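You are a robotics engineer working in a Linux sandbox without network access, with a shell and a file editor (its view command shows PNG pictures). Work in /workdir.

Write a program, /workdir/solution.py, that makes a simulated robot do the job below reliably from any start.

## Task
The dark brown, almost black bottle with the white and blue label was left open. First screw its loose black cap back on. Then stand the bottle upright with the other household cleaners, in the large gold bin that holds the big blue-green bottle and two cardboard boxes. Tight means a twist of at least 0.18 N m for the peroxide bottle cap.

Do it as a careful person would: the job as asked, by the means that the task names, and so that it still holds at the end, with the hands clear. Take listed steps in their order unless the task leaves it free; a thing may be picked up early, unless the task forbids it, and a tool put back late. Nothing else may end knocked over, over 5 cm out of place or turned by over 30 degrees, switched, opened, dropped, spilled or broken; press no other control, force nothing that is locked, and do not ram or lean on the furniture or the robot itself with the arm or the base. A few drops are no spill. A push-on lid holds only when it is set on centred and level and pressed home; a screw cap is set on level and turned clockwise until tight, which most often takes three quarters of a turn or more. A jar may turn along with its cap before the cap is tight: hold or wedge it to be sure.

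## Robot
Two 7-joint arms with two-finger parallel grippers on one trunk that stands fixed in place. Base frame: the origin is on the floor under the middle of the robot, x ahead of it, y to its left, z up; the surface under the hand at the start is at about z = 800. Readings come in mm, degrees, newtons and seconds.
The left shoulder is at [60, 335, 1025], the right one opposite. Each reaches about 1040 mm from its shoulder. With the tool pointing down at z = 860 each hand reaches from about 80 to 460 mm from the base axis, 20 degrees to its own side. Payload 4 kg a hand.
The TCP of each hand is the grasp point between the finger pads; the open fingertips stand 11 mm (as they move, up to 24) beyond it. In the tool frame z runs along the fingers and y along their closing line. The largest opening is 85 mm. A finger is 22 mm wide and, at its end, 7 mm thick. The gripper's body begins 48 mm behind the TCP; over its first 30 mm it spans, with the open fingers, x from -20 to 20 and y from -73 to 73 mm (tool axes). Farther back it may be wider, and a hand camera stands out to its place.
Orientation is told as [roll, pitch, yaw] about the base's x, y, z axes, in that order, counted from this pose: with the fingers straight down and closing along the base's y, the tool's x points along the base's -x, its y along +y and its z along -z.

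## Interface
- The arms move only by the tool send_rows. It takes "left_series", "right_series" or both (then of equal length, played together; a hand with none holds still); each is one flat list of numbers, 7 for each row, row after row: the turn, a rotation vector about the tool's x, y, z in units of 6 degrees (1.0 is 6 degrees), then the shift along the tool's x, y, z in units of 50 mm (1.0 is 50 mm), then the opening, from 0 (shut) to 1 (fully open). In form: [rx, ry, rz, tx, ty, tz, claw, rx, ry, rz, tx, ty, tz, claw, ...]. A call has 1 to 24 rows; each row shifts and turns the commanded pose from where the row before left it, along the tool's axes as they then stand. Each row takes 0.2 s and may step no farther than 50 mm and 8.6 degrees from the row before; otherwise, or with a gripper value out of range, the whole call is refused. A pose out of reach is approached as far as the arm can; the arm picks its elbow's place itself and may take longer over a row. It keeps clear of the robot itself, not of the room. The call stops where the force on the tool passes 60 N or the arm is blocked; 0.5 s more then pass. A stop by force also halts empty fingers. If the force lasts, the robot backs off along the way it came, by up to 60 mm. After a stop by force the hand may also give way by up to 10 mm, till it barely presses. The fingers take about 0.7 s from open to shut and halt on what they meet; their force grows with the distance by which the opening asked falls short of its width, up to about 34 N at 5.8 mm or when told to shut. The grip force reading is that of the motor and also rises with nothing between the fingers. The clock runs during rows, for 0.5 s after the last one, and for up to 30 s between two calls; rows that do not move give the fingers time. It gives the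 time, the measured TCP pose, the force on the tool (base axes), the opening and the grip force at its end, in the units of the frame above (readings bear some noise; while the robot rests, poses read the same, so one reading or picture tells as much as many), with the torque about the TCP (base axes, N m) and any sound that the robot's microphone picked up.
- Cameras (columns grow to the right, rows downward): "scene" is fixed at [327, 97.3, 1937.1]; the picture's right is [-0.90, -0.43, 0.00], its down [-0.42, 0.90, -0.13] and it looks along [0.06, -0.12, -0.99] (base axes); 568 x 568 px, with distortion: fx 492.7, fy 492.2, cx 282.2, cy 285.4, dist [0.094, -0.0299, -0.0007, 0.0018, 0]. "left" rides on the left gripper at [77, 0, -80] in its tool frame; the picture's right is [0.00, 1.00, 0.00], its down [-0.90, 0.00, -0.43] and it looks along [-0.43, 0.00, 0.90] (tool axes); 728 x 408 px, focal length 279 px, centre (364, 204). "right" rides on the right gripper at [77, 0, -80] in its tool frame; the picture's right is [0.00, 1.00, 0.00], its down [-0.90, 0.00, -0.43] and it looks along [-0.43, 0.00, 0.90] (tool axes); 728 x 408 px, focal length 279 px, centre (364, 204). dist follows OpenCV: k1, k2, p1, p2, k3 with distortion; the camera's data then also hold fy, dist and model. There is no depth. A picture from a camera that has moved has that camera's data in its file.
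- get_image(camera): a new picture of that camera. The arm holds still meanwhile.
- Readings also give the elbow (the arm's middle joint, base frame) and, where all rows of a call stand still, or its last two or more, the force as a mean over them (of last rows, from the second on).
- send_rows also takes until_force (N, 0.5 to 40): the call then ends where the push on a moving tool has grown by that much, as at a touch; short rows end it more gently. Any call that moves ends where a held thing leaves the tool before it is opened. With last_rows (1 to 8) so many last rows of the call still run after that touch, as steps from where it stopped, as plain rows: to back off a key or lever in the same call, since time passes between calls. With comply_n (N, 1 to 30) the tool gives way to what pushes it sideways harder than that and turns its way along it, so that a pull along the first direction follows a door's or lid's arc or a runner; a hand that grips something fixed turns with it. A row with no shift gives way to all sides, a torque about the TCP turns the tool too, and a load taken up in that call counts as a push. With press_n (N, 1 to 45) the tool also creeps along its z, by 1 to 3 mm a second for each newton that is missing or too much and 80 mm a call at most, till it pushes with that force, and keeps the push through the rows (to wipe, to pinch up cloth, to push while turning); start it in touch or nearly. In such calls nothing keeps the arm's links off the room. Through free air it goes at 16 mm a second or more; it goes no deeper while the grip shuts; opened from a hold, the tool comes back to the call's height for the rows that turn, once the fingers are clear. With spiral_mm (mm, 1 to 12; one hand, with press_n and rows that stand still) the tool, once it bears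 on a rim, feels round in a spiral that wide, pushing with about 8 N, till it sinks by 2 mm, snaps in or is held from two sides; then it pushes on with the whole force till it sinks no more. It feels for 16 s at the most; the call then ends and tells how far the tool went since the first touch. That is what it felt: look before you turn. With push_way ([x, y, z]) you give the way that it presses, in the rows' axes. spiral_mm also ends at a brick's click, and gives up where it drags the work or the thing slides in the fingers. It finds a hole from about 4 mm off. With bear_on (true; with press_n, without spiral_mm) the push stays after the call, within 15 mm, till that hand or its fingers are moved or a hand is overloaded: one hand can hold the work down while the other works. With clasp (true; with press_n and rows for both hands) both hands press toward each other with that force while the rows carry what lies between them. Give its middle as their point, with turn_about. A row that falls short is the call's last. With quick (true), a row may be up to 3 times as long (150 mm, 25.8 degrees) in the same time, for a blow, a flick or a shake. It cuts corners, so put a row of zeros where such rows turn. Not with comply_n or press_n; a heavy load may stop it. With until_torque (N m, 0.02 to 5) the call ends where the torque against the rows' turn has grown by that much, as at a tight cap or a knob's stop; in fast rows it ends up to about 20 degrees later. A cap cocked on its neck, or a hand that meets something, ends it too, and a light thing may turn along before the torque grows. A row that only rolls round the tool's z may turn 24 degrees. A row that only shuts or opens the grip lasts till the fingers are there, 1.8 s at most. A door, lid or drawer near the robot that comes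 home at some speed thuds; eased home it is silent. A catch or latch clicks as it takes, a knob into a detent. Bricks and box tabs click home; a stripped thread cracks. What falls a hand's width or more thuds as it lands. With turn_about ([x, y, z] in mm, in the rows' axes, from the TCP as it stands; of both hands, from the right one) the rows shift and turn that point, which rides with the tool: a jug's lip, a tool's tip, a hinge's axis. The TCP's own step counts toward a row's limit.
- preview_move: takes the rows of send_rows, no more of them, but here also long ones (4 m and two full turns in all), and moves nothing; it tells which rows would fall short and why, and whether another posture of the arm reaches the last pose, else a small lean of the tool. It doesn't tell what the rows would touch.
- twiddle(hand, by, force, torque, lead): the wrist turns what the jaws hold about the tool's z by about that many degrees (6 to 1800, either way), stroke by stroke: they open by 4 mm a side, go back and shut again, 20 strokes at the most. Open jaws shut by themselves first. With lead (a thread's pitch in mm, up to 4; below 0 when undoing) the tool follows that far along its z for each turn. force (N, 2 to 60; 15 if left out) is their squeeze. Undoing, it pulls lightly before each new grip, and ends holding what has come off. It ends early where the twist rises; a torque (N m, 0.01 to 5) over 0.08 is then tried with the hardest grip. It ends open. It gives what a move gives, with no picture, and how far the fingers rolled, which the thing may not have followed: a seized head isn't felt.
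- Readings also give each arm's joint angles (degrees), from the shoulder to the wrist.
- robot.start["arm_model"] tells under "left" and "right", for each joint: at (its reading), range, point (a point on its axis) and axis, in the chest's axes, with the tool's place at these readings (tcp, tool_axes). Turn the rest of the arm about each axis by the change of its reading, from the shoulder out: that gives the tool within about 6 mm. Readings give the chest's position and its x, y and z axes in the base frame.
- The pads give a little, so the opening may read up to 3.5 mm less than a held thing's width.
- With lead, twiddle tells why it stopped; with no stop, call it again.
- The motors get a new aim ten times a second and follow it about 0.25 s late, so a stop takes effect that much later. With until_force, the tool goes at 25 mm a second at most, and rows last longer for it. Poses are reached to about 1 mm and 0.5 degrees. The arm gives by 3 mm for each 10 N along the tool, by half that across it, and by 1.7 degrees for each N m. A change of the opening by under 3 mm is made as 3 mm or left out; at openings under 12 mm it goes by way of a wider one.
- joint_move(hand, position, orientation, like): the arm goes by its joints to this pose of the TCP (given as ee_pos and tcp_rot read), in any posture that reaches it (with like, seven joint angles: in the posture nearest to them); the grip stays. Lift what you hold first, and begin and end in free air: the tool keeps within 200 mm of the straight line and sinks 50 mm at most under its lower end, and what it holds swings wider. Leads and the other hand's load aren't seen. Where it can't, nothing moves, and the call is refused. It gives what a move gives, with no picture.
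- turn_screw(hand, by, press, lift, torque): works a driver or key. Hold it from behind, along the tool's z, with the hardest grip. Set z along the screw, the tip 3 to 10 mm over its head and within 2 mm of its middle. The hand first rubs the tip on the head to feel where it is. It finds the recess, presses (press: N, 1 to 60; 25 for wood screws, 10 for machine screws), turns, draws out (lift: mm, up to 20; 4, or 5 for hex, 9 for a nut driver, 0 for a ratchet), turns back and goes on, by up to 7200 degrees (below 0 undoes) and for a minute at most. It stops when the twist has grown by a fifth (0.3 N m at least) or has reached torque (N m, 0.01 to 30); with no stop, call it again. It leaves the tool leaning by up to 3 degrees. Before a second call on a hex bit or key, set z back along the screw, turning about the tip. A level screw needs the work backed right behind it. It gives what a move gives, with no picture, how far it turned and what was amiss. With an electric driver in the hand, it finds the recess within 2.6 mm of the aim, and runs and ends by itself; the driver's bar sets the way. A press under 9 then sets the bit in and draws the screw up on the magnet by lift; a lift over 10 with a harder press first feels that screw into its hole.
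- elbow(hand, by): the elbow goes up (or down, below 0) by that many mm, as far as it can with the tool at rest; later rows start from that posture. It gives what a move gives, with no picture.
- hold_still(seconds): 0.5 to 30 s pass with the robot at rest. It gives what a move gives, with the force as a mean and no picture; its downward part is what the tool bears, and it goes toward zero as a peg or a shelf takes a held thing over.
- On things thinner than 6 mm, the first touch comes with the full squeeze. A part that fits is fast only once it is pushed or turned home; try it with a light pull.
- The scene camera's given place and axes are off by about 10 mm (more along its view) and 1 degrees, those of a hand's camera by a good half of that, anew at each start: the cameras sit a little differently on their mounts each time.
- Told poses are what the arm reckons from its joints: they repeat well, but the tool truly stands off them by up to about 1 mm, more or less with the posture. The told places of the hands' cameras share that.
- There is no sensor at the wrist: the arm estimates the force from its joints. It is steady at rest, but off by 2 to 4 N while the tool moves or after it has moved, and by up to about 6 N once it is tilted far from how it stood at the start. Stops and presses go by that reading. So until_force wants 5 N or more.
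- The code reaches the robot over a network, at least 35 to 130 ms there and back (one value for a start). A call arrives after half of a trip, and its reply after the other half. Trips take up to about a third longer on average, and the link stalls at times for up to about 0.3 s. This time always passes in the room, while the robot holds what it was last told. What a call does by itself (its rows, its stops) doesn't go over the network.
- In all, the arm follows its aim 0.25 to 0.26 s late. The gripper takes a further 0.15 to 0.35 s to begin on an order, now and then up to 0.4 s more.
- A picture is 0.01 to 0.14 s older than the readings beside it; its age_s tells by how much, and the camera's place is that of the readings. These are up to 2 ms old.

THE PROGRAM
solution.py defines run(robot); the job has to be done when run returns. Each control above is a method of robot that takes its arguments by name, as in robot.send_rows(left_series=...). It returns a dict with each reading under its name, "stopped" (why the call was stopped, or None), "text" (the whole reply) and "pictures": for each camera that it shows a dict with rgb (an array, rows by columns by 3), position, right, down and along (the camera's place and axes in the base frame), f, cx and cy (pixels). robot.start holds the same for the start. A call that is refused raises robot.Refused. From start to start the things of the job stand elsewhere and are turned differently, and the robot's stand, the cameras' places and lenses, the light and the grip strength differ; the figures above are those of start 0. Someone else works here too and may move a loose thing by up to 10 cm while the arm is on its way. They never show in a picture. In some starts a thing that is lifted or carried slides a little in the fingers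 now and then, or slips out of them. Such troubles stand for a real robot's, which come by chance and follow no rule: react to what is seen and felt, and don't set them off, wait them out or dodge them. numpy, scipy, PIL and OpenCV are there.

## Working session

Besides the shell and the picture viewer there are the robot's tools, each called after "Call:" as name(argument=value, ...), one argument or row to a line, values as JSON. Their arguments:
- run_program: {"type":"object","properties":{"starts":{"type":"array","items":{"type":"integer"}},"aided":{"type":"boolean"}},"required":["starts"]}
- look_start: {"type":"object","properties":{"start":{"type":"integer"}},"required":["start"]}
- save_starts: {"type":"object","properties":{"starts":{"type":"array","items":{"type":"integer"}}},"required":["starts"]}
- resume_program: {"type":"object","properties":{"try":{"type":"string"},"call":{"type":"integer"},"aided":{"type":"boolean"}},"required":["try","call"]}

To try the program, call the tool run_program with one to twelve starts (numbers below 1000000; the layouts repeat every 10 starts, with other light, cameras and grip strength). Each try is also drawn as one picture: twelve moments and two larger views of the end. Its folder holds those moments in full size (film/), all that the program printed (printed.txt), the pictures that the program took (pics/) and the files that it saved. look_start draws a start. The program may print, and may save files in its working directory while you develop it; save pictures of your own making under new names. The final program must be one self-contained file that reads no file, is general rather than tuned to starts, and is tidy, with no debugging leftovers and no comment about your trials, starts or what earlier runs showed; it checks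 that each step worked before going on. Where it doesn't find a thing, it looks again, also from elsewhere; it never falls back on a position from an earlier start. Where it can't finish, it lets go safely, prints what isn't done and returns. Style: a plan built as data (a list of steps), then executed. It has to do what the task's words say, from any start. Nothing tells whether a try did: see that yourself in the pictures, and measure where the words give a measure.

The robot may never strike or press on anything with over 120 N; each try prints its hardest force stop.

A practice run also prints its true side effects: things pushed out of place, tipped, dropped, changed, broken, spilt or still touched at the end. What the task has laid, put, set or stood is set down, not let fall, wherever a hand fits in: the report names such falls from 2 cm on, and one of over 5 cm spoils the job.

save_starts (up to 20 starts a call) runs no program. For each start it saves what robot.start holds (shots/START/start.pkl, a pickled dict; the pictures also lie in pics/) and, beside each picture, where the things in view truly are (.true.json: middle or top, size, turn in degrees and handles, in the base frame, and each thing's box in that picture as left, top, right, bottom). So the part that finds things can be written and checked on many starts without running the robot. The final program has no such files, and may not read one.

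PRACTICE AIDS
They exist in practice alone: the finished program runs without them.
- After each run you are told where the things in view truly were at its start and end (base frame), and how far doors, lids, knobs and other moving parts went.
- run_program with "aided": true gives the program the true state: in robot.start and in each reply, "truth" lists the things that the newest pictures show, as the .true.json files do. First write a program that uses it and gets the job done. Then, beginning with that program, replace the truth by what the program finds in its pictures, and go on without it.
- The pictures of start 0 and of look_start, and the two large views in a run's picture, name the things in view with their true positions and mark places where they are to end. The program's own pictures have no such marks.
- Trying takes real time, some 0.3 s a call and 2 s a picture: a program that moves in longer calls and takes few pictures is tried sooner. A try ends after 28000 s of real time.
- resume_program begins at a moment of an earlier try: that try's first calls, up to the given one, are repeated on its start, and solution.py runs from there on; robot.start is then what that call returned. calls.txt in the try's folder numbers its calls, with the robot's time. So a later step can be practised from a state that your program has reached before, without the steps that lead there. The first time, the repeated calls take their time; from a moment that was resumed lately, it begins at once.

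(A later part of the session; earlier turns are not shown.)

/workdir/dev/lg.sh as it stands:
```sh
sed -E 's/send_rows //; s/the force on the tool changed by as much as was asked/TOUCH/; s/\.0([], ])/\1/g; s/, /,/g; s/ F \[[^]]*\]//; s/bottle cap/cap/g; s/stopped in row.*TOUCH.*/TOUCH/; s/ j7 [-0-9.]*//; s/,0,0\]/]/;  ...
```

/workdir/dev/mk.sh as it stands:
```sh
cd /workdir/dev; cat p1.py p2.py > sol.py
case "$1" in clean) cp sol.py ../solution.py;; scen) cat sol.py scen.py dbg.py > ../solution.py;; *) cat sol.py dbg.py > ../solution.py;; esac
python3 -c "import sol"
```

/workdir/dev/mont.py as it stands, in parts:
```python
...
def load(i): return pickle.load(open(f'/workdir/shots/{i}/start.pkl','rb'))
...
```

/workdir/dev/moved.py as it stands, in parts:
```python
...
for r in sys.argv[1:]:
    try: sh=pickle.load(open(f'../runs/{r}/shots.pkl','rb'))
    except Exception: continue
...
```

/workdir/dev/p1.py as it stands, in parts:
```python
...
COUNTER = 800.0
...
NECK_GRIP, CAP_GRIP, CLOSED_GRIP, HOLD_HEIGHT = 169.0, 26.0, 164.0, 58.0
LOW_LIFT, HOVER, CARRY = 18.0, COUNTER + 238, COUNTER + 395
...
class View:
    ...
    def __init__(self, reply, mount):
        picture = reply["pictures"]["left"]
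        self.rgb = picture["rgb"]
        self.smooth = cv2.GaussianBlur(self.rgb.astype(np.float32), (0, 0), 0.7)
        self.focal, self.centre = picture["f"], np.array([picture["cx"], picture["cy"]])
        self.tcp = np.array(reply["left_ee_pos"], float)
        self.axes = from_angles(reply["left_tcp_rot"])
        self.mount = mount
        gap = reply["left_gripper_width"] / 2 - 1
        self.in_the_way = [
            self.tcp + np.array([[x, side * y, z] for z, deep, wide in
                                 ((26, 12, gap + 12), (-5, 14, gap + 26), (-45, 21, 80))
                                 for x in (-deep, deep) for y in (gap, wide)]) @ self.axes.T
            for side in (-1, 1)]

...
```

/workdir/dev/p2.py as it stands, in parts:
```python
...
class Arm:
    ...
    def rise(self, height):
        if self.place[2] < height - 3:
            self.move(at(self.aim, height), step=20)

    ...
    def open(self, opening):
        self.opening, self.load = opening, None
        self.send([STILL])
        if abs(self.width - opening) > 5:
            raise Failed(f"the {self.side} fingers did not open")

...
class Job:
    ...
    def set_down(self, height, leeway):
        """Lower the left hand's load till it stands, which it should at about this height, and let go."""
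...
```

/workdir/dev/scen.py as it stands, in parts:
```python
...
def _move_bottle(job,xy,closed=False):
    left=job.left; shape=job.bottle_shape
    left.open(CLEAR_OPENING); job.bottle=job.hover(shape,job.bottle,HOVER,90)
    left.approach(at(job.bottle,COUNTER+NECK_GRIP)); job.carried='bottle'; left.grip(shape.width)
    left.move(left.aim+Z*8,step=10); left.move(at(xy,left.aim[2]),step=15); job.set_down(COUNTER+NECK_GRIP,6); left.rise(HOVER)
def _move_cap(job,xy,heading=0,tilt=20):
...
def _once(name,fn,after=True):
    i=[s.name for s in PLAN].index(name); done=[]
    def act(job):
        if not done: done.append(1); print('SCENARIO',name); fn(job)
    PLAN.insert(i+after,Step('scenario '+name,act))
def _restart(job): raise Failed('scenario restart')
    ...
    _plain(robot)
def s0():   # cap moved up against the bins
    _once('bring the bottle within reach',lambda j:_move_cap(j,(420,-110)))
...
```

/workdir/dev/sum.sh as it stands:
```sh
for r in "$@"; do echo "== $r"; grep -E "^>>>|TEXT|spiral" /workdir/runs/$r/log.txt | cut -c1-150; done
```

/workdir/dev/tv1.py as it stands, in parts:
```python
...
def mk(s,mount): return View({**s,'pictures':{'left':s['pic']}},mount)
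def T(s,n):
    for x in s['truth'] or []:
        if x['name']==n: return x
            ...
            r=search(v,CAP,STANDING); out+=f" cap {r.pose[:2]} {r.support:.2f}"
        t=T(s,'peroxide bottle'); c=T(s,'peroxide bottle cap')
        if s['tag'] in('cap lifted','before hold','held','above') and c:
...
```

Call:
run_program(
  starts=[0,1,5,6,7,9],
  aided=true,
)

```text
start 0: the program ran to its end; ended at 340 s after 202 calls; force stops 0; side effects: none; picture: runs/013_start0/film.png
truly, at the start (base frame, mm): peroxide bottle middle [300.0, 55.0, 880.0], turned -92.0 degrees; household cleaner bin top [855.0, 58.0, 803.0], turned -90.0 degrees; pine hand soap bottle pump middle [494.0, 248.0, 973.0], slid to -0.0 (shut 0.0, open 13.0); small sanitizer bottle pump middle [485.0, 164.0, 959.0], slid to -0.0 (shut 0.0, open 13.0); pumpkin hand wash bottle pump middle [566.0, 243.0, 977.0], slid to -0.0 (shut 0.0, open 13.0); large sanitizer bottle pump middle [642.0, 165.0, 1054.0], slid to -0.0 (shut 0.0, open 13.0); sanitizer spray bottle trigger middle [508.0, 208.0, 916.0], turned to -0.0 degrees (shut 0.0, open 20.0); foaming soap bottle pump middle [638.0, 252.0, 956.0], slid to -0.0 (shut 0.0, open 13.0); small sanitizer bottle middle [489.0, 158.0, 869.0], turned -90.0 degrees; sanitizer spray bottle middle [521.0, 200.0, 875.0], turned -90.0 degrees; pine hand soap bottle middle [499.0, 246.0, 876.0], turned -80.0 degrees; red checked tin middle [607.0, 159.0, 895.0], turned -91.0 degrees; pumpkin hand wash bottle middle [567.0, 248.0, 878.0], turned -80.0 degrees; toothbrush middle [563.0, 88.0, 867.0], turned 0.0 degrees; toothbrush middle [557.0, 74.0, 866.0], turned 0.0 degrees; large sanitizer bottle middle [649.0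, 171.0, 917.0], turned -90.0 degrees
truly, at the end (base frame, mm): peroxide bottle middle [790.0, 20.0, 883.0], turned -90.0 degrees; household cleaner bin top [855.0, 58.0, 803.0], turned -90.0 degrees; small sanitizer bottle pump middle [485.0, 164.0, 959.0], slid to -0.0 (shut 0.0, open 13.0); large sanitizer bottle pump middle [642.0, 165.0, 1054.0], slid to -0.0 (shut 0.0, open 13.0); pine hand soap bottle pump middle [494.0, 248.0, 973.0], slid to -0.0 (shut 0.0, open 13.0); cleaning rag middle [484.0, -429.0, 805.0], its own corners [[420.0, -362.0, 801.0], [419.0, -366.0, 803.0], [416.0, -367.0, 805.0], [425.0, -361.0, 808.0]], 27% lying open; pumpkin hand wash bottle pump middle [566.0, 243.0, 977.0], slid to -0.0 (shut 0.0, open 13.0); dish wand handle middle [572.0, 53.0, 870.0], turned 0.0 degrees; toothbrush middle [557.0, 74.0, 866.0], turned 0.0 degrees; toothbrush middle [563.0, 88.0, 867.0], turned 0.0 degrees; scrub sponge middle [485.0, -590.0, 811.0]; small sanitizer bottle middle [489.0, 158.0, 869.0], turned -90.0 degrees; red checked tin middle [607.0, 159.0, 895.0], turned -91.0 degrees; scrubbing glove middle [548.0, -18.0, 845.0]; wrapped white sponge pack middle [655.0, -17.0, 890.0]; scrubber basket middle [572.0, 12.0, 859.0], turned -90.0 degrees
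truly, parts that move: pine hand soap bottle pump slides from 0 (shut) to 13 (open) mm: -0 at the start, -0 to -0 on the way, -0 at the end; small sanitizer bottle pump slides from 0 (shut) to 13 (open) mm: -0 at the start, -0 to -0 on the way, -0 at the end; pumpkin hand wash bottle pump slides from 0 (shut) to 13 (open) mm: -0 at the start, -0 to -0 on the way, -0 at the end; large sanitizer bottle pump slides from 0 (shut) to 13 (open) mm: -0 at the start, -0 to -0 on the way, -0 at the end; sanitizer spray bottle trigger turns from 0 (shut) to 20 (open) degrees: -0 at the start, -0 to -0 on the way, -0 at the end; foaming soap bottle pump slides from 0 (shut) to 13 (open) mm: -0 at the start, -0 to -0 on the way, -0 at the end; dashboard spray button slides from 0 (shut) to 5 (open) mm: -0 at the start, -0 to -0 on the way, -0 at the end; degreaser spray bottle trigger turns from 0 (shut) to 20 (open) degrees: -0 at the start, -0 to -0 on the way, -0 at the end
Could not bring the bottle within reach: the thing slipped out of the left fingers.
SCENARIO bring the bottle within reach
Could not take the cap: there is no room for the hand at the cap.
Done: the closed bottle stands in the bin.

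start 1: the program ran to its end; ended at 295 s after 172 calls; force stops 0; side effects: none; picture: runs/013_start1/film.png
truly, at the start (base frame, mm): peroxide bottle middle [321.0, 86.0, 880.0], turned 118.0 degrees; household cleaner bin top [855.0, 108.0, 803.0], turned -90.0 degrees; small sanitizer bottle pump middle [485.0, 214.0, 959.0], slid to -0.0 (shut 0.0, open 13.0); pine hand soap bottle pump middle [494.0, 298.0, 973.0], slid to -0.0 (shut 0.0, open 13.0); large sanitizer bottle pump middle [642.0, 215.0, 1054.0], slid to -0.0 (shut 0.0, open 13.0); pumpkin hand wash bottle pump middle [566.0, 293.0, 977.0], slid to -0.0 (shut 0.0, open 13.0); sanitizer spray bottle trigger middle [508.0, 258.0, 916.0], turned to -0.0 degrees (shut 0.0, open 20.0); cleaning rag middle [470.0, -124.0, 836.0], its own corners [[500.0, -51.0, 806.0], [496.0, -54.0, 805.0], [492.0, -54.0, 804.0], [482.0, -51.0, 804.0]], 11% lying open; cleaning rag middle [483.0, -127.0, 836.0], its own corners [[514.0, -59.0, 805.0], [511.0, -61.0, 804.0], [507.0, -61.0, 804.0], [501.0, -58.0, 807.0]], 13% lying open; cleaning rag middle [495.0, -121.0, 835.0], its own corners [[529.0, -56.0, 805.0], [526.0, -59.0, 804.0], [522.0, -59.0, 804.0], [516.0, -56.0, 806.0]], 15% lying open; cleaning rag middle [509.0, -124.0, 834.0], its own corners [[544.0, -51.0, 805.0], [541.0, -54.0, 804.0], [538.0, -54.0, 804.0], [531.0, -51.0, 807.0]], 16% lying open; cleaning rag middle [523.0, -126.0, 834.0], its own corners [[559.0, -64.0, 805.0], [556.0, -66.0, 804.0], [552.0, -67.0, 804.0], [546.0, -63.0, 806.0]], 17% lying open; small sanitizer bottle middle [489.0, 208.0, 869.0], turned -90.0 degrees; cleaning rag middle [537.0, -121.0, 834.0], its own corners [[575.0, -50.0, 805.0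], [571.0, -53.0, 804.0], [567.0, -52.0, 804.0], [560.0, -49.0, 806.0]], 17% lying open; sanitizer spray bottle middle [521.0, 250.0, 875.0], turned -90.0 degrees; rag basket middle [571.0, -127.0, 859.0], turned -90.0 degrees
truly, at the end (base frame, mm): peroxide bottle middle [789.0, 70.0, 883.0], turned 90.0 degrees; household cleaner bin top [855.0, 108.0, 803.0], turned -90.0 degrees; small sanitizer bottle pump middle [485.0, 214.0, 959.0], slid to -0.0 (shut 0.0, open 13.0); large sanitizer bottle pump middle [642.0, 215.0, 1054.0], slid to -0.0 (shut 0.0, open 13.0); pine hand soap bottle pump middle [494.0, 298.0, 973.0], slid to -0.0 (shut 0.0, open 13.0); pumpkin hand wash bottle pump middle [566.0, 293.0, 977.0], slid to -0.0 (shut 0.0, open 13.0); cleaning rag middle [484.0, -379.0, 805.0], its own corners [[420.0, -312.0, 801.0], [419.0, -316.0, 803.0], [416.0, -317.0, 805.0], [425.0, -311.0, 808.0]], 27% lying open; scrub sponge middle [485.0, -540.0, 811.0]; dish wand handle middle [572.0, 103.0, 870.0], turned 0.0 degrees; toothbrush middle [557.0, 124.0, 866.0], turned 0.0 degrees; toothbrush middle [563.0, 138.0, 867.0], turned 0.0 degrees; small sanitizer bottle middle [489.0, 208.0, 869.0], turned -90.0 degrees; red checked tin middle [607.0, 209.0, 895.0], turned -91.0 degrees; scrubbing glove middle [548.0, 32.0, 845.0]; wrapped white sponge pack middle [655.0, 33.0, 890.0]; scrubber basket middle [572.0, 62.0, 859.0], turned -90.0 degrees
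truly, parts that move: small sanitizer bottle pump slides from 0 (shut) to 13 (open) mm: -0 at the start, -0 to -0 on the way, -0 at the end; pine hand soap bottle pump slides from 0 (shut) to 13 (open) mm: -0 at the start, -0 to -0 on the way, -0 at the end; large sanitizer bottle pump slides from 0 (shut) to 13 (open) mm: -0 at the start, -0 to -0 on the way, -0 at the end; pumpkin hand wash bottle pump slides from 0 (shut) to 13 (open) mm: -0 at the start, -0 to -0 on the way, -0 at the end; sanitizer spray bottle trigger turns from 0 (shut) to 20 (open) degrees: -0 at the start, -0 to -0 on the way, -0 at the end; foaming soap bottle pump slides from 0 (shut) to 13 (open) mm: -0 at the start, -0 to -0 on the way, -0 at the end; staple remover handle turns from 0 (shut) to 16 (open) degrees: -0 at the start, -0 to -0 on the way, -0 at the end; degreaser spray bottle trigger turns from 0 (shut) to 20 (open) degrees: -0 at the start, -0 to -0 on the way, -0 at the end
SCENARIO find the cap
Could not scenario find the cap: the thing did not come to stand where it should.
Could not bring the bottle within reach: the thing slipped out of the left fingers.
Done: the closed bottle stands in the bin.

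start 5: the program ran to its end; ended at 325 s after 189 calls; force stops 0; side effects: none; picture: runs/013_start5/film.png
truly, at the start (base frame, mm): peroxide bottle middle [387.0, 89.0, 880.0], turned 163.0 degrees; household cleaner bin top [855.0, 108.0, 803.0], turned -90.0 degrees; small sanitizer bottle pump middle [485.0, 214.0, 959.0], slid to -0.0 (shut 0.0, open 13.0); pine hand soap bottle pump middle [494.0, 298.0, 973.0], slid to -0.0 (shut 0.0, open 13.0); pumpkin hand wash bottle pump middle [566.0, 293.0, 977.0], slid to -0.0 (shut 0.0, open 13.0); sanitizer spray bottle trigger middle [508.0, 258.0, 916.0], turned to -0.0 degrees (shut 0.0, open 20.0); large sanitizer bottle pump middle [642.0, 215.0, 1054.0], slid to -0.0 (shut 0.0, open 13.0); small sanitizer bottle middle [489.0, 208.0, 869.0], turned -90.0 degrees; sanitizer spray bottle middle [521.0, 250.0, 875.0], turned -90.0 degrees; pine hand soap bottle middle [499.0, 296.0, 876.0], turned -80.0 degrees; foaming soap bottle pump middle [638.0, 302.0, 956.0], slid to -0.0 (shut 0.0, open 13.0); red checked tin middle [607.0, 209.0, 895.0], turned -91.0 degrees; toothbrush middle [563.0, 138.0, 867.0], turned 0.0 degrees; pumpkin hand wash bottle middle [567.0, 298.0, 878.0], turned -80.0 degrees; toothbrush middle [557.0, 124.0, 866.0], turned 0.0 degrees; dish wand handle middle [572.0, 103.0, 870.0], turned 0.0 degrees
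truly, at the end (base frame, mm): peroxide bottle middle [791.0, 72.0, 883.0], turned 180.0 degrees; household cleaner bin top [855.0, 108.0, 803.0], turned -90.0 degrees; small sanitizer bottle pump middle [485.0, 214.0, 959.0], slid to -0.0 (shut 0.0, open 13.0); large sanitizer bottle pump middle [642.0, 215.0, 1054.0], slid to -0.0 (shut 0.0, open 13.0); pine hand soap bottle pump middle [494.0, 298.0, 973.0], slid to -0.0 (shut 0.0, open 13.0); pumpkin hand wash bottle pump middle [566.0, 293.0, 977.0], slid to -0.0 (shut 0.0, open 13.0); cleaning rag middle [484.0, -379.0, 805.0], its own corners [[420.0, -312.0, 801.0], [419.0, -316.0, 803.0], [416.0, -317.0, 805.0], [425.0, -311.0, 808.0]], 27% lying open; scrub sponge middle [485.0, -540.0, 811.0]; dish wand handle middle [572.0, 103.0, 870.0], turned 0.0 degrees; toothbrush middle [557.0, 124.0, 866.0], turned 0.0 degrees; toothbrush middle [563.0, 138.0, 867.0], turned 0.0 degrees; small sanitizer bottle middle [489.0, 208.0, 869.0], turned -90.0 degrees; red checked tin middle [607.0, 209.0, 895.0], turned -91.0 degrees; scrubbing glove middle [548.0, 32.0, 845.0]; wrapped white sponge pack middle [655.0, 33.0, 890.0]; scrubber basket middle [572.0, 62.0, 859.0], turned -90.0 degrees
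truly, parts that move: small sanitizer bottle pump slides from 0 (shut) to 13 (open) mm: -0 at the start, -0 to -0 on the way, -0 at the end; pine hand soap bottle pump slides from 0 (shut) to 13 (open) mm: -0 at the start, -0 to -0 on the way, -0 at the end; pumpkin hand wash bottle pump slides from 0 (shut) to 13 (open) mm: -0 at the start, -0 to -0 on the way, -0 at the end; sanitizer spray bottle trigger turns from 0 (shut) to 20 (open) degrees: -0 at the start, -0 to -0 on the way, -0 at the end; large sanitizer bottle pump slides from 0 (shut) to 13 (open) mm: -0 at the start, -0 to -0 on the way, -0 at the end; foaming soap bottle pump slides from 0 (shut) to 13 (open) mm: -0 at the start, -0 to -0 on the way, -0 at the end; staple remover handle turns from 0 (shut) to 16 (open) degrees: -0 at the start, -0 to -0 on the way, -0 at the end; degreaser spray bottle trigger turns from 0 (shut) to 20 (open) degrees: -0 at the start, -0 to -0 on the way, -0 at the end
SCENARIO find the bottle
Could not calibrate the camera: the bottle has moved.
SCENARIO find the cap
SCENARIO bring the cap away from the bins
SCENARIO find a place in the bin
SCENARIO carry it to the bin
Could not scenario carry it to the bin: scenario restart.
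Done: the closed bottle stands in the bin.

start 6: the program ran to its end; ended at 288 s after 162 calls; force stops 0; side effects: none; picture: runs/013_start6/film.png
truly, at the start (base frame, mm): peroxide bottle middle [286.0, 51.0, 880.0], turned -144.0 degrees; household cleaner bin top [855.0, 158.0, 803.0], turned -90.0 degrees; small sanitizer bottle pump middle [485.0, 264.0, 959.0], slid to -0.0 (shut 0.0, open 13.0); pine hand soap bottle pump middle [494.0, 348.0, 973.0], slid to -0.0 (shut 0.0, open 13.0); large sanitizer bottle pump middle [642.0, 265.0, 1054.0], slid to -0.0 (shut 0.0, open 13.0); pumpkin hand wash bottle pump middle [566.0, 343.0, 977.0], slid to -0.0 (shut 0.0, open 13.0); sanitizer spray bottle trigger middle [508.0, 308.0, 916.0], turned to -0.0 degrees (shut 0.0, open 20.0); small sanitizer bottle middle [489.0, 258.0, 869.0], turned -90.0 degrees; sanitizer spray bottle middle [521.0, 300.0, 875.0], turned -90.0 degrees; pine hand soap bottle middle [499.0, 346.0, 876.0], turned -80.0 degrees; foaming soap bottle pump middle [638.0, 352.0, 956.0], slid to -0.0 (shut 0.0, open 13.0); red checked tin middle [607.0, 259.0, 895.0], turned -91.0 degrees; toothbrush middle [563.0, 188.0, 867.0], turned 0.0 degrees; toothbrush middle [557.0, 174.0, 866.0], turned 0.0 degrees; dish wand handle middle [572.0, 153.0, 870.0], turned 0.0 degrees; cleaning rag middle [470.0, -74.0, 836.0], its own corners [[500.0, -1.0, 806.0], [496.0, -4.0, 805.0], [492.0, -4.0, 804.0], [482.0, -1.0, 804.0]], 11% lying open
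truly, at the end (base frame, mm): peroxide bottle middle [791.0, 122.0, 883.0], turned -180.0 degrees; household cleaner bin top [855.0, 158.0, 803.0], turned -90.0 degrees; small sanitizer bottle pump middle [485.0, 264.0, 959.0], slid to -0.0 (shut 0.0, open 13.0); large sanitizer bottle pump middle [642.0, 265.0, 1054.0], slid to -0.0 (shut 0.0, open 13.0); pine hand soap bottle pump middle [494.0, 348.0, 973.0], slid to -0.0 (shut 0.0, open 13.0); pumpkin hand wash bottle pump middle [566.0, 343.0, 977.0], slid to -0.0 (shut 0.0, open 13.0); scrub sponge middle [485.0, -490.0, 811.0]; sanitizer spray bottle trigger middle [508.0, 308.0, 916.0], turned to -0.0 degrees (shut 0.0, open 20.0); cleaning rag middle [484.0, -329.0, 805.0], its own corners [[420.0, -262.0, 801.0], [419.0, -266.0, 803.0], [416.0, -267.0, 805.0], [425.0, -261.0, 808.0]], 27% lying open; dish wand handle middle [572.0, 153.0, 870.0], turned 0.0 degrees; toothbrush middle [557.0, 174.0, 866.0], turned 0.0 degrees; toothbrush middle [563.0, 188.0, 867.0], turned 0.0 degrees; small sanitizer bottle middle [489.0, 258.0, 869.0], turned -90.0 degrees; red checked tin middle [607.0, 259.0, 895.0], turned -91.0 degrees; scrubbing glove middle [548.0, 82.0, 845.0]; wrapped white sponge pack middle [655.0, 83.0, 890.0]
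truly, parts that move: small sanitizer bottle pump slides from 0 (shut) to 13 (open) mm: -0 at the start, -0 to -0 on the way, -0 at the end; pine hand soap bottle pump slides from 0 (shut) to 13 (open) mm: -0 at the start, -0 to -0 on the way, -0 at the end; large sanitizer bottle pump slides from 0 (shut) to 13 (open) mm: -0 at the start, -0 to -0 on the way, -0 at the end; pumpkin hand wash bottle pump slides from 0 (shut) to 13 (open) mm: -0 at the start, -0 to -0 on the way, -0 at the end; sanitizer spray bottle trigger turns from 0 (shut) to 20 (open) degrees: -0 at the start, -0 to -0 on the way, -0 at the end; foaming soap bottle pump slides from 0 (shut) to 13 (open) mm: -0 at the start, -0 to -0 on the way, -0 at the end; staple remover handle turns from 0 (shut) to 16 (open) degrees: -0 at the start, -0 to -0 on the way, -0 at the end; degreaser spray bottle trigger turns from 0 (shut) to 20 (open) degrees: -0 at the start, -0 to -0 on the way, -0 at the end
SCENARIO find the cap
Could not scenario find the cap: scenario restart.
Done: the closed bottle stands in the bin.

start 7: the program ran to its end; ended at 303 s after 179 calls; force stops 0; side effects: none; picture: runs/013_start7/film.png
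truly, at the start (base frame, mm): peroxide bottle middle [361.0, 129.0, 880.0], turned -47.0 degrees; household cleaner bin top [855.0, 108.0, 803.0], turned -90.0 degrees; small sanitizer bottle pump middle [485.0, 214.0, 959.0], slid to -0.0 (shut 0.0, open 13.0); pine hand soap bottle pump middle [494.0, 298.0, 973.0], slid to -0.0 (shut 0.0, open 13.0); pumpkin hand wash bottle pump middle [566.0, 293.0, 977.0], slid to -0.0 (shut 0.0, open 13.0); large sanitizer bottle pump middle [642.0, 215.0, 1054.0], slid to -0.0 (shut 0.0, open 13.0); sanitizer spray bottle trigger middle [508.0, 258.0, 916.0], turned to -0.0 degrees (shut 0.0, open 20.0); cleaning rag middle [470.0, -124.0, 836.0], its own corners [[500.0, -51.0, 806.0], [496.0, -54.0, 805.0], [492.0, -54.0, 804.0], [482.0, -51.0, 804.0]], 11% lying open; cleaning rag middle [483.0, -127.0, 836.0], its own corners [[514.0, -59.0, 805.0], [511.0, -61.0, 804.0], [507.0, -61.0, 804.0], [501.0, -58.0, 807.0]], 13% lying open; cleaning rag middle [495.0, -121.0, 835.0], its own corners [[529.0, -56.0, 805.0], [526.0, -59.0, 804.0], [522.0, -59.0, 804.0], [516.0, -56.0, 806.0]], 15% lying open; cleaning rag middle [509.0, -124.0, 834.0], its own corners [[544.0, -51.0, 805.0], [541.0, -54.0, 804.0], [538.0, -54.0, 804.0], [531.0, -51.0, 807.0]], 16% lying open; cleaning rag middle [523.0, -126.0, 834.0], its own corners [[559.0, -64.0, 805.0], [556.0, -66.0, 804.0], [552.0, -67.0, 804.0], [546.0, -63.0, 806.0]], 17% lying open; small sanitizer bottle middle [489.0, 208.0, 869.0], turned -90.0 degrees; cleaning rag middle [537.0, -121.0, 834.0], its own corners [[575.0, -50.0, 805.0], [571.0, -53.0, 804.0], [567.0, -52.0, 804.0], [560.0, -49.0, 806.0]], 17% lying open; foaming soap bottle pump middle [638.0, 302.0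, 956.0], slid to -0.0 (shut 0.0, open 13.0); sanitizer spray bottle middle [521.0, 250.0, 875.0], turned -90.0 degrees
truly, at the end (base frame, mm): peroxide bottle middle [791.0, 71.0, 883.0], turned -90.0 degrees; household cleaner bin top [855.0, 108.0, 803.0], turned -90.0 degrees; small sanitizer bottle pump middle [485.0, 214.0, 959.0], slid to -0.0 (shut 0.0, open 13.0); large sanitizer bottle pump middle [642.0, 215.0, 1054.0], slid to -0.0 (shut 0.0, open 13.0); pine hand soap bottle pump middle [494.0, 298.0, 973.0], slid to -0.0 (shut 0.0, open 13.0); pumpkin hand wash bottle pump middle [566.0, 293.0, 977.0], slid to -0.0 (shut 0.0, open 13.0); cleaning rag middle [484.0, -379.0, 805.0], its own corners [[420.0, -312.0, 801.0], [419.0, -316.0, 803.0], [416.0, -317.0, 805.0], [425.0, -311.0, 808.0]], 27% lying open; scrub sponge middle [485.0, -540.0, 811.0]; dish wand handle middle [572.0, 103.0, 870.0], turned 0.0 degrees; toothbrush middle [557.0, 124.0, 866.0], turned 0.0 degrees; toothbrush middle [563.0, 138.0, 867.0], turned 0.0 degrees; small sanitizer bottle middle [489.0, 208.0, 869.0], turned -90.0 degrees; red checked tin middle [607.0, 209.0, 895.0], turned -91.0 degrees; scrubbing glove middle [548.0, 32.0, 845.0]; wrapped white sponge pack middle [655.0, 33.0, 890.0]; scrubber basket middle [572.0, 62.0, 859.0], turned -90.0 degrees
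truly, parts that move: small sanitizer bottle pump slides from 0 (shut) to 13 (open) mm: -0 at the start, -0 to -0 on the way, -0 at the end; pine hand soap bottle pump slides from 0 (shut) to 13 (open) mm: -0 at the start, -0 to -0 on the way, -0 at the end; pumpkin hand wash bottle pump slides from 0 (shut) to 13 (open) mm: -0 at the start, -0 to -0 on the way, -0 at the end; large sanitizer bottle pump slides from 0 (shut) to 13 (open) mm: -0 at the start, -0 to -0 on the way, -0 at the end; sanitizer spray bottle trigger turns from 0 (shut) to 20 (open) degrees: -0 at the start, -0 to -0 on the way, -0 at the end; foaming soap bottle pump slides from 0 (shut) to 13 (open) mm: -0 at the start, -0 to -0 on the way, -0 at the end; staple remover handle turns from 0 (shut) to 16 (open) degrees: -0 at the start, -0 to -0 on the way, -0 at the end; degreaser spray bottle trigger turns from 0 (shut) to 20 (open) degrees: -0 at the start, -0 to -0 on the way, -0 at the end
SCENARIO let go of the bottle
Could not take the closed bottle: the bottle stands too near the robot.
Done: the closed bottle stands in the bin.

start 9: the program ran to its end; ended at 423 s after 202 calls; force stops 0; side effects: none; picture: runs/013_start9/film.png
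truly, at the start (base frame, mm): peroxide bottle middle [255.0, 73.0, 880.0], turned 41.0 degrees; household cleaner bin top [855.0, 58.0, 803.0], turned -90.0 degrees; small sanitizer bottle pump middle [485.0, 164.0, 959.0], slid to -0.0 (shut 0.0, open 13.0); pine hand soap bottle pump middle [494.0, 248.0, 973.0], slid to -0.0 (shut 0.0, open 13.0); cleaning rag middle [470.0, -174.0, 836.0], its own corners [[500.0, -101.0, 806.0], [496.0, -104.0, 805.0], [492.0, -104.0, 804.0], [482.0, -101.0, 804.0]], 11% lying open; cleaning rag middle [483.0, -177.0, 836.0], its own corners [[514.0, -109.0, 805.0], [511.0, -111.0, 804.0], [507.0, -111.0, 804.0], [501.0, -108.0, 807.0]], 13% lying open; cleaning rag middle [495.0, -171.0, 835.0], its own corners [[529.0, -106.0, 805.0], [526.0, -109.0, 804.0], [522.0, -109.0, 804.0], [516.0, -106.0, 806.0]], 15% lying open; pumpkin hand wash bottle pump middle [566.0, 243.0, 977.0], slid to -0.0 (shut 0.0, open 13.0); cleaning rag middle [509.0, -174.0, 834.0], its own corners [[544.0, -101.0, 805.0], [541.0, -104.0, 804.0], [537.0, -104.0, 804.0], [531.0, -101.0, 807.0]], 16% lying open; sanitizer spray bottle trigger middle [508.0, 208.0, 916.0], turned to -0.0 degrees (shut 0.0, open 20.0); cleaning rag middle [523.0, -176.0, 834.0], its own corners [[559.0, -114.0, 805.0], [556.0, -116.0, 804.0], [552.0, -117.0, 804.0], [546.0, -113.0, 806.0]], 17% lying open; large sanitizer bottle pump middle [642.0, 165.0, 1054.0], slid to -0.0 (shut 0.0, open 13.0); cleaning rag middle [537.0, -171.0, 834.0], its own corners [[575.0, -100.0, 805.0], [571.0, -103.0, 804.0], [567.0, -102.0, 804.0], [560.0, -99.0, 806.0]], 17% lying open; cleaning rag middle [551.0, -174.0, 833.0], its own corners [[590.0, -102.0, 805.0], [587.0, -104.0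, 804.0], [583.0, -104.0, 804.0], [576.0, -101.0, 807.0]], 18% lying open; rag basket middle [571.0, -177.0, 859.0], turned -90.0 degrees; cleaning rag middle [565.0, -177.0, 833.0], its own corners [[605.0, -117.0, 805.0], [602.0, -119.0, 804.0], [598.0, -119.0, 804.0], [591.0, -116.0, 806.0]], 20% lying open
truly, at the end (base frame, mm): peroxide bottle middle [791.0, 18.0, 883.0], turned 1.0 degrees; household cleaner bin top [855.0, 58.0, 803.0], turned -90.0 degrees; small sanitizer bottle pump middle [485.0, 164.0, 959.0], slid to -0.0 (shut 0.0, open 13.0); large sanitizer bottle pump middle [642.0, 165.0, 1054.0], slid to -0.0 (shut 0.0, open 13.0); pine hand soap bottle pump middle [494.0, 248.0, 973.0], slid to -0.0 (shut 0.0, open 13.0); cleaning rag middle [484.0, -429.0, 805.0], its own corners [[420.0, -362.0, 801.0], [419.0, -366.0, 803.0], [416.0, -367.0, 805.0], [425.0, -361.0, 808.0]], 27% lying open; pumpkin hand wash bottle pump middle [566.0, 243.0, 977.0], slid to -0.0 (shut 0.0, open 13.0); dish wand handle middle [572.0, 53.0, 870.0], turned 0.0 degrees; toothbrush middle [557.0, 74.0, 866.0], turned 0.0 degrees; toothbrush middle [563.0, 88.0, 867.0], turned 0.0 degrees; scrub sponge middle [485.0, -590.0, 811.0]; small sanitizer bottle middle [489.0, 158.0, 869.0], turned -90.0 degrees; red checked tin middle [607.0, 159.0, 895.0], turned -91.0 degrees; scrubbing glove middle [548.0, -18.0, 845.0]; wrapped white sponge pack middle [655.0, -17.0, 890.0]; scrubber basket middle [572.0, 12.0, 859.0], turned -90.0 degrees
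truly, parts that move: small sanitizer bottle pump slides from 0 (shut) to 13 (open) mm: -0 at the start, -0 to -0 on the way, -0 at the end; pine hand soap bottle pump slides from 0 (shut) to 13 (open) mm: -0 at the start, -0 to -0 on the way, -0 at the end; pumpkin hand wash bottle pump slides from 0 (shut) to 13 (open) mm: -0 at the start, -0 to -0 on the way, -0 at the end; sanitizer spray bottle trigger turns from 0 (shut) to 20 (open) degrees: -0 at the start, -0 to -0 on the way, -0 at the end; large sanitizer bottle pump slides from 0 (shut) to 13 (open) mm: -0 at the start, -0 to -0 on the way, -0 at the end; foaming soap bottle pump slides from 0 (shut) to 13 (open) mm: -0 at the start, -0 to -0 on the way, -0 at the end; dashboard spray button slides from 0 (shut) to 5 (open) mm: -0 at the start, -0 to -0 on the way, -0 at the end; degreaser spray bottle trigger turns from 0 (shut) to 20 (open) degrees: -0 at the start, -0 to -0 on the way, -0 at the end
SCENARIO screw the cap tight
Could not scenario screw the cap tight: scenario restart.
Done: the closed bottle stands in the bin.
```

```bash
cd /workdir/dev; echo S1; sh lg.sh 013_start1 | grep -vE "^\s+(fit|search)" | sed -n '18,52p' | cut -c1-150; echo S9; sh lg.sh 013_start9 | grep -A16 SCENARIO | cut -c1-190; sh sum.sh 013_start9 013_start6 013_start0; sh lg.sh 013_start6 | grep "hold_bottle right"| cut -c1-120;  sh lg.sh 013_start0 | grep -B3 -m1 "left the tool" | cut -c1-120
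```

```text
S1
24 hover SHOT 6 [('bottle',[321,86,880],118,0),('cap',[330,-70,808],-90,0)]
25  left f10 [321.3,86.5,969.3] [0.3,-0.2,90.1] w 52.5 
26  left  [321.6,86.7,969.5] [0.3,-0.2,90.2] w 24.7 
27  left  [321.3,86.6,976.7] [-0.2,-0.4,90.1] w 24.7 
28  left  [229.3,39.5,977.6] [-0.3,-0.4,90.2] w 25.2 
29 set_down left f6 [229.6,39.3,977.5] [-0.1,-0.4,90.2] w 25.2 TOUCH
30 set_down left f6 [229.8,39.8,977.4] [-0.1,-0.4,90.2] w 25.2 TOUCH
31 set_down left f6 [230,39.7,977.5] [-0.2,-0.4,90.2] w 25.2 TOUCH
>>> Could not scenario find the cap: the thing did not come to stand where it should.
32 unload left f6 [230.2,39.4,977.4] [-0.2,-0.4,90.2] w 25.2 TOUCH
33 unload left  [230.2,39.4,977.4] [-0.2,-0.4,90.2] w 52.5 
34 lift_hand left  [230.2,39.4,977.4] [-0.2,-0.4,90.2] w 52.5 
35 lift_hand left  [229.5,40.4,1038.1] [0.2,0,90.2] w 52.5 
36 release_bottle right  [330.1,-430.3,1099.9] [0.2,-30,110.1] w 85.3 
37 get_ready joint_move right {'position': [330,-430,1100],'orientation': [0,-30,110]} [330.1,-430.3,1099.9] [0.2,-30,110.1] w 85.3 
38 get_ready left  [229.8,40.8,1150.4] [0.2,0,90.2] w 52.5 
39 get_ready joint_move left {'position': [330,120,1150],'orientation': [0,-0,0]} [330.1,120.1,1150.1] [0.2,-0.2,0] w 52.5 
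40 find_bottle left  [329,19.9,1130.2] [0.1,0.3,0.1] w 52.5 
42 find_bottle SHOT 7 [('bottle',[241,52,880],118,0),('cap',[330,-70,808],-90,0)]
43 find_cap left  [330.6,20.3,1130.2] [-0.1,0.2,0.1] w 52.5 
45 find_cap SHOT 8 [('bottle',[241,52,880],118,0),('cap',[330,-70,808],-90,0)]
46 bring_bottle left  [330.5,20.3,1130.1] [-0.1,0.2,0.1] w 52.5 
47 bring_bottle left  [241.3,51.3,1037.5] [0,0,90] w 52.5 
49 bring_bottle SHOT 9 [('bottle',[241,52,880],118,0),('cap',[330,-70,808],-90,0)]
50 bring_bottle left  [241.8,51.5,997.7] [0.1,-0.1,89.9] w 52.5 
52 bring_bottle SHOT 10 [('bottle',[241,52,880],118,0),('cap',[330,-70,808],-90,0)]
53 bring_bottle left f10 [241,51.4,969.3] [0,0,89.9] w 52.5 
54 bring_bottle left  [240.8,51.9,968.9] [0,0.2,89.9] w 24.7 
55 bring_bottle left  [241.6,52,987.1] [-0.1,0.3,89.9] w 0 stopped in row 2 (left hand): the held thing left the tool; the commanded pose is now the m
>>> Could not bring the bottle within reach: the thing slipped out of the left fingers.
56 lift_hand left  [241.6,52,987] [0,0.2,89.9] w 52 
57 lift_hand left  [241.4,52,1038.2] [-0.1,0.3,89.9] w 52 
58 release_bottle right  [330.1,-430.3,1099.9] [0.2,-30,110.1] w 85.3 
59 get_ready joint_move right {'position': [330,-430,1100],'orientation': [0,-30,110]} [330.1,-430.3,1099.9] [0.2,-30,110.1] w 85.3 
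60 get_ready left  [241.4,52,1149.9] [-0.1,0.3,89.9] w 52 
S9
>>> SCENARIO screw the cap tight
88 turn_cap left  [260.6,110.2,1012.5] [-0.1,0,150] w 52.9 
89 turn_cap left  [259.3,109.5,1012.6] [-0.1,0,150] w 52.9 
90 turn_cap left f10 [259.9,110,972.9] [-0.1,0,150] w 52.9 
91 turn_cap left  [259.9,110.2,973] [-0.1,0,150] w 31.7 
92 turn_cap twiddle left {'by': -900,'force': 20,'lead': -4,'torque': 0.8} [259.7,110.3,983.5] [0.3,0.1,-80.2] w 31.7 it has come off its thread and is still held
     TEXT fingers rolled: -490.0
     Mz [0.09,-0.08,-0.11] [0.26,0.33,0.07]
93  left  [259.7,110.3,983.3] [0.3,0.1,-80.2] w 31.7 
>>> Could not scenario screw the cap tight: scenario restart.
94 unload left  [259.2,110.7,1038.6] [-0.1,0.2,-80.2] w 31.7 
95 unload right  [267,91.4,859.3] [-0.3,-60.2,109.4] w 85.3 
96 unload right  [289.8,25.3,863.2] [-0.4,-60.2,109.3] w 85.3 
97 unload right  [306.3,-22,983.2] [-0.3,-60.1,109.3] w 85.3 
98 unload right  [330.9,-429.7,1100] [0.3,-30.1,109.9] w 85.3 
99 unload left  [300.2,-75.2,1038] [0.3,0,90.2] w 31.7 
100 unload left  [299.8,-75.2,856] [0,0.4,89.8] w 31.7 
== 013_start9
     TEXT fingers rolled: 354.0
>>> SCENARIO screw the cap tight
     TEXT fingers rolled: -490.0
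>>> Could not scenario screw the cap tight: scenario restart.
     TEXT fingers rolled: 345.0
>>> Done: the closed bottle stands in the bin.
== 013_start6
>>> SCENARIO find the cap
>>> Could not scenario find the cap: scenario restart.
     TEXT fingers rolled: 360.0
>>> Done: the closed bottle stands in the bin.
== 013_start0
>>> Could not bring the bottle within reach: the thing slipped out of the left fingers.
>>> SCENARIO bring the bottle within reach
>>> Could not take the cap: there is no room for the hand at the cap.
     TEXT fingers rolled: 344.0
>>> Done: the closed bottle stands in the bin.
93 hold_bottle right  [309.4,78.9,957.5] [0.1,-60,111] w 85.1 
96 hold_bottle right  [295,116.4,858.1] [0.1,-60,111.1] w 85.1 
99 hold_bottle right f10 [269.8,182.1,858] [0.1,-59.9,111] w 85.1 
100 hold_bottle right  [270.1,181.9,858.1] [0,-59.9,110.7] w 64 
28 bring_bottle left f10 [299.9,54.8,969.1] [0.1,0.2,90.2] w 52.4 
29 bring_bottle left  [300.1,54.8,969.4] [-0.3,0.1,90.2] w 24.8 
30 bring_bottle left  [300.1,54.4,986.6] [0.4,-0.1,90.2] w 24.8 
31 bring_bottle left  [260,110.1,987.4] [-0.2,0.1,111.6] w 0 stopped in row 5 (left hand): the held thing left the tool;
```

```bash
cd /workdir/dev; for r in $(ls ../runs | grep -E "^01[0123]"); do echo -n "$r: "; sh lg.sh $r | grep -E "f6 .*TOUCH|left the tool" | awk '{t=$2; for(i=3;i<=NF;i++) if ($i ~ /^\[/){split($i,a,","); gsub(/\]/,"",a[3]); printf "%s %s%s | ", substr(t,1,6), a[3], ($0 ~ /left the tool/ ? " OUT":""); break}}'; echo; done
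```

```text
010_start0: bring_ 987.7 OUT | bring_ 969.7 | seat_c 976.5 | stand_ 983.8 | 
010_start1: bring_ 969.7 | seat_c 982.8 | stand_ 967.7 | 
011_start0: bring_ 969.9 | seat_c 976.8 | free_h 982.8 | stand_ 966.4 | 
011_start3: 
011_start4: bring_ 969.1 | seat_c 977.2 | free_h 963.5 | take_b 1047 OUT | free_h 964.2 | free_h 964 | 
011_start5: bring_ 968.9 | seat_c 977.1 | free_h 963.6 | free_h 963.7 | stand_ 967.4 | 
011_start6: bring_ 968.9 | seat_c 977.4 | stand_ 966.9 | 
011_start7: bring_ 969.4 | seat_c 977.2 | stand_ 967.2 | 
012_start10: bring_ 969 | seat_c 972.3 | stand_ 967.1 | 
012_start11: bring_ 968.5 | seat_c 976.8 | stand_ 967.3 | 
012_start12: bring_ 969.5 | seat_c 977.1 | stand_ 966.8 | 
012_start13: bring_ 969.3 | seat_c 976.3 | stand_ 966.2 | 
012_start14: bring_ 969.7 | seat_c 977.3 | stand_ 966.1 | 
012_start15: bring_ 969.2 | seat_c 977.1 | stand_ 965.3 | 
012_start16: bring_ 969.5 | seat_c 964.7 | stand_ 967.8 | 
012_start17: bring_ 968.9 | seat_c 976.5 | stand_ 968.1 | 
012_start18: bring_ 987.3 OUT | bring_ 969.1 | seat_c 981.5 | stand_ 966.8 | 
012_start19: bring_ 969.5 | seat_c 976.2 | stand_ 966.5 | 
012_start3: bring_ 969.6 | seat_c 976.6 | stand_ 967.2 | 
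012_start9: bring_ 969.6 | seat_c 976.3 | stand_ 966.8 | 
013_start0: bring_ 987.4 OUT | bring_ 969.2 | set_do 827.1 | bring_ 827.7 | seat_c 967.9 | stand_ 966.7 | 
013_start1: set_do 977.5 | set_do 977.4 | set_do 977.5 | unload 977.4 | bring_ 987.1 OUT | bring_ 968.6 | seat_c 968.3 | stand_ 967.5 | 
013_start5: bring_ 969.2 | seat_c 976.1 | unload 965.1 | stand_ 967.1 | 
013_start6: set_do 969.5 | set_do 825.6 | bring_ 968.7 | seat_c 976.6 | stand_ 968.3 | 
013_start7: bring_ 969.2 | seat_c 976.3 | set_do 969.3 | bring_ 969 | stand_ 966.8 | 
013_start9: bring_ 969.1 | seat_c 976.5 | unload 827.3 | seat_c 976.4 | stand_ 967.4 | 
```

```bash
cd /workdir/dev; cat > caprel.py <<'E'
from tv1 import *
for r in sys.argv[1:]:
    sh=pickle.load(open(f'../runs/{r}/shots.pkl','rb')); o=[]
    for i,s in enumerate(sh):
        c=T(s,'peroxide bottle cap')
        if c and 28<s['left_gripper_width']<35:
            v=mk(s,s['mount']); o.append(f"{i}{s['tag'][:4]} {((np.array(c['centre'])-v.tcp)@v.axes).round(0).astype(int).tolist()} t{c['tilt']}".replace(', ',','))
    print(r,*o,sep=' | ')
E
python3 caprel.py 012_start16 012_start10 013_start0 013_start1 012_start11; sh lg.sh 012_start16 | grep -E "take_cap|hold_bottle left" | tail -7 | cut -c1-130
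```

```text
012_start16 | 11take [0,0,18] t1 | 12hold [1,0,11] t0 | 13hold [1,0,11] t0 | 14hold [1,0,11] t0 | 15seat [1,1,8] t0 | 16seat [1,0,5] t0 | 23take [-3,0,9] t0 | 24stan [-3,1,9] t0
012_start10 | 11take [1,0,17] t0 | 12hold [0,0,13] t0 | 13hold [0,0,13] t0 | 14hold [0,0,13] t0 | 15seat [0,0,13] t1 | 16seat [1,0,13] t0 | 23take [-3,0,9] t0 | 24stan [-2,1,9] t0
013_start0 | 24take [0,0,17] t0 | 25hold [0,0,16] t0 | 26hold [0,0,16] t0 | 27hold [0,0,16] t0 | 28seat [0,1,9] t0 | 29seat [-1,0,9] t0 | 36take [-3,0,9] t0
013_start1 | 18take [0,1,18] t0 | 19hold [-1,0,10] t0 | 20hold [-1,0,10] t0 | 21hold [-1,0,10] t0 | 22seat [0,0,9] t0 | 23seat [1,0,9] t0 | 30take [-3,0,9] t0
012_start11 | 11take [0,0,18] t0 | 12hold [0,0,18] t0 | 13hold [0,0,18] t0 | 14hold [0,0,18] t0 | 15seat [1,0,18] t0 | 16seat [0,0,18] t0 | 23take [-3,0,10] t0 | 24stan [-4,-1,9] t0
46 take_cap SHOT 10 [('bottle',[260,109,880],-160,0),('cap',[330,-20,808],-90,0)]
47 take_cap left f10 [330,-19.5,825.4] [0,-0.2,90] w 52.4 
48 take_cap left  [330.4,-19.6,826.6] [-0.2,0.2,90] w 31.6 
49 take_cap left  [330,-19.9,844.2] [0.2,0.1,89.9] w 31.6 
51 take_cap SHOT 11 [('bottle',[260,109,880],-160,0),('cap',[330,-20,825],-90,1)]
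52 take_cap left  [329.9,-20.1,1037.9] [0.2,0.2,90.5] w 31.6 
53 hold_bottle left  [260.5,109.2,1037.1] [0.1,0,80.2] w 31.6 
```

```bash
cd /workdir/dev; python3 - <<'E'
s=open('scen.py').read()
s=s[:s.index('def s0():')].replace("left.aim+Z*8,step=10","left.aim+Z*18,step=10").replace("job.set_down(COUNTER+NECK_GRIP,6); left.rise(HOVER)","job.set_down(COUNTER+NECK_GRIP,15); left.rise(HOVER); job.bottle=np.r_[xy,800,job.bottle[3],0,0]")
s+='''def afresh(*places):
    def f(j):
        for p in places: _move_bottle(j,p)
        j.reached.clear(); j.mount=np.zeros(6); _restart(j)
    _once('find the cap',f)
SCEN={1:lambda:afresh((220,60),(198,-150)), 5:lambda:afresh((405,200)), 9:lambda:afresh((306,-69)), 3:lambda:afresh((198,60))}
'''
open('scen.py','w').write(s)
E
sh mk.sh scen
```

```text
(no output)
```

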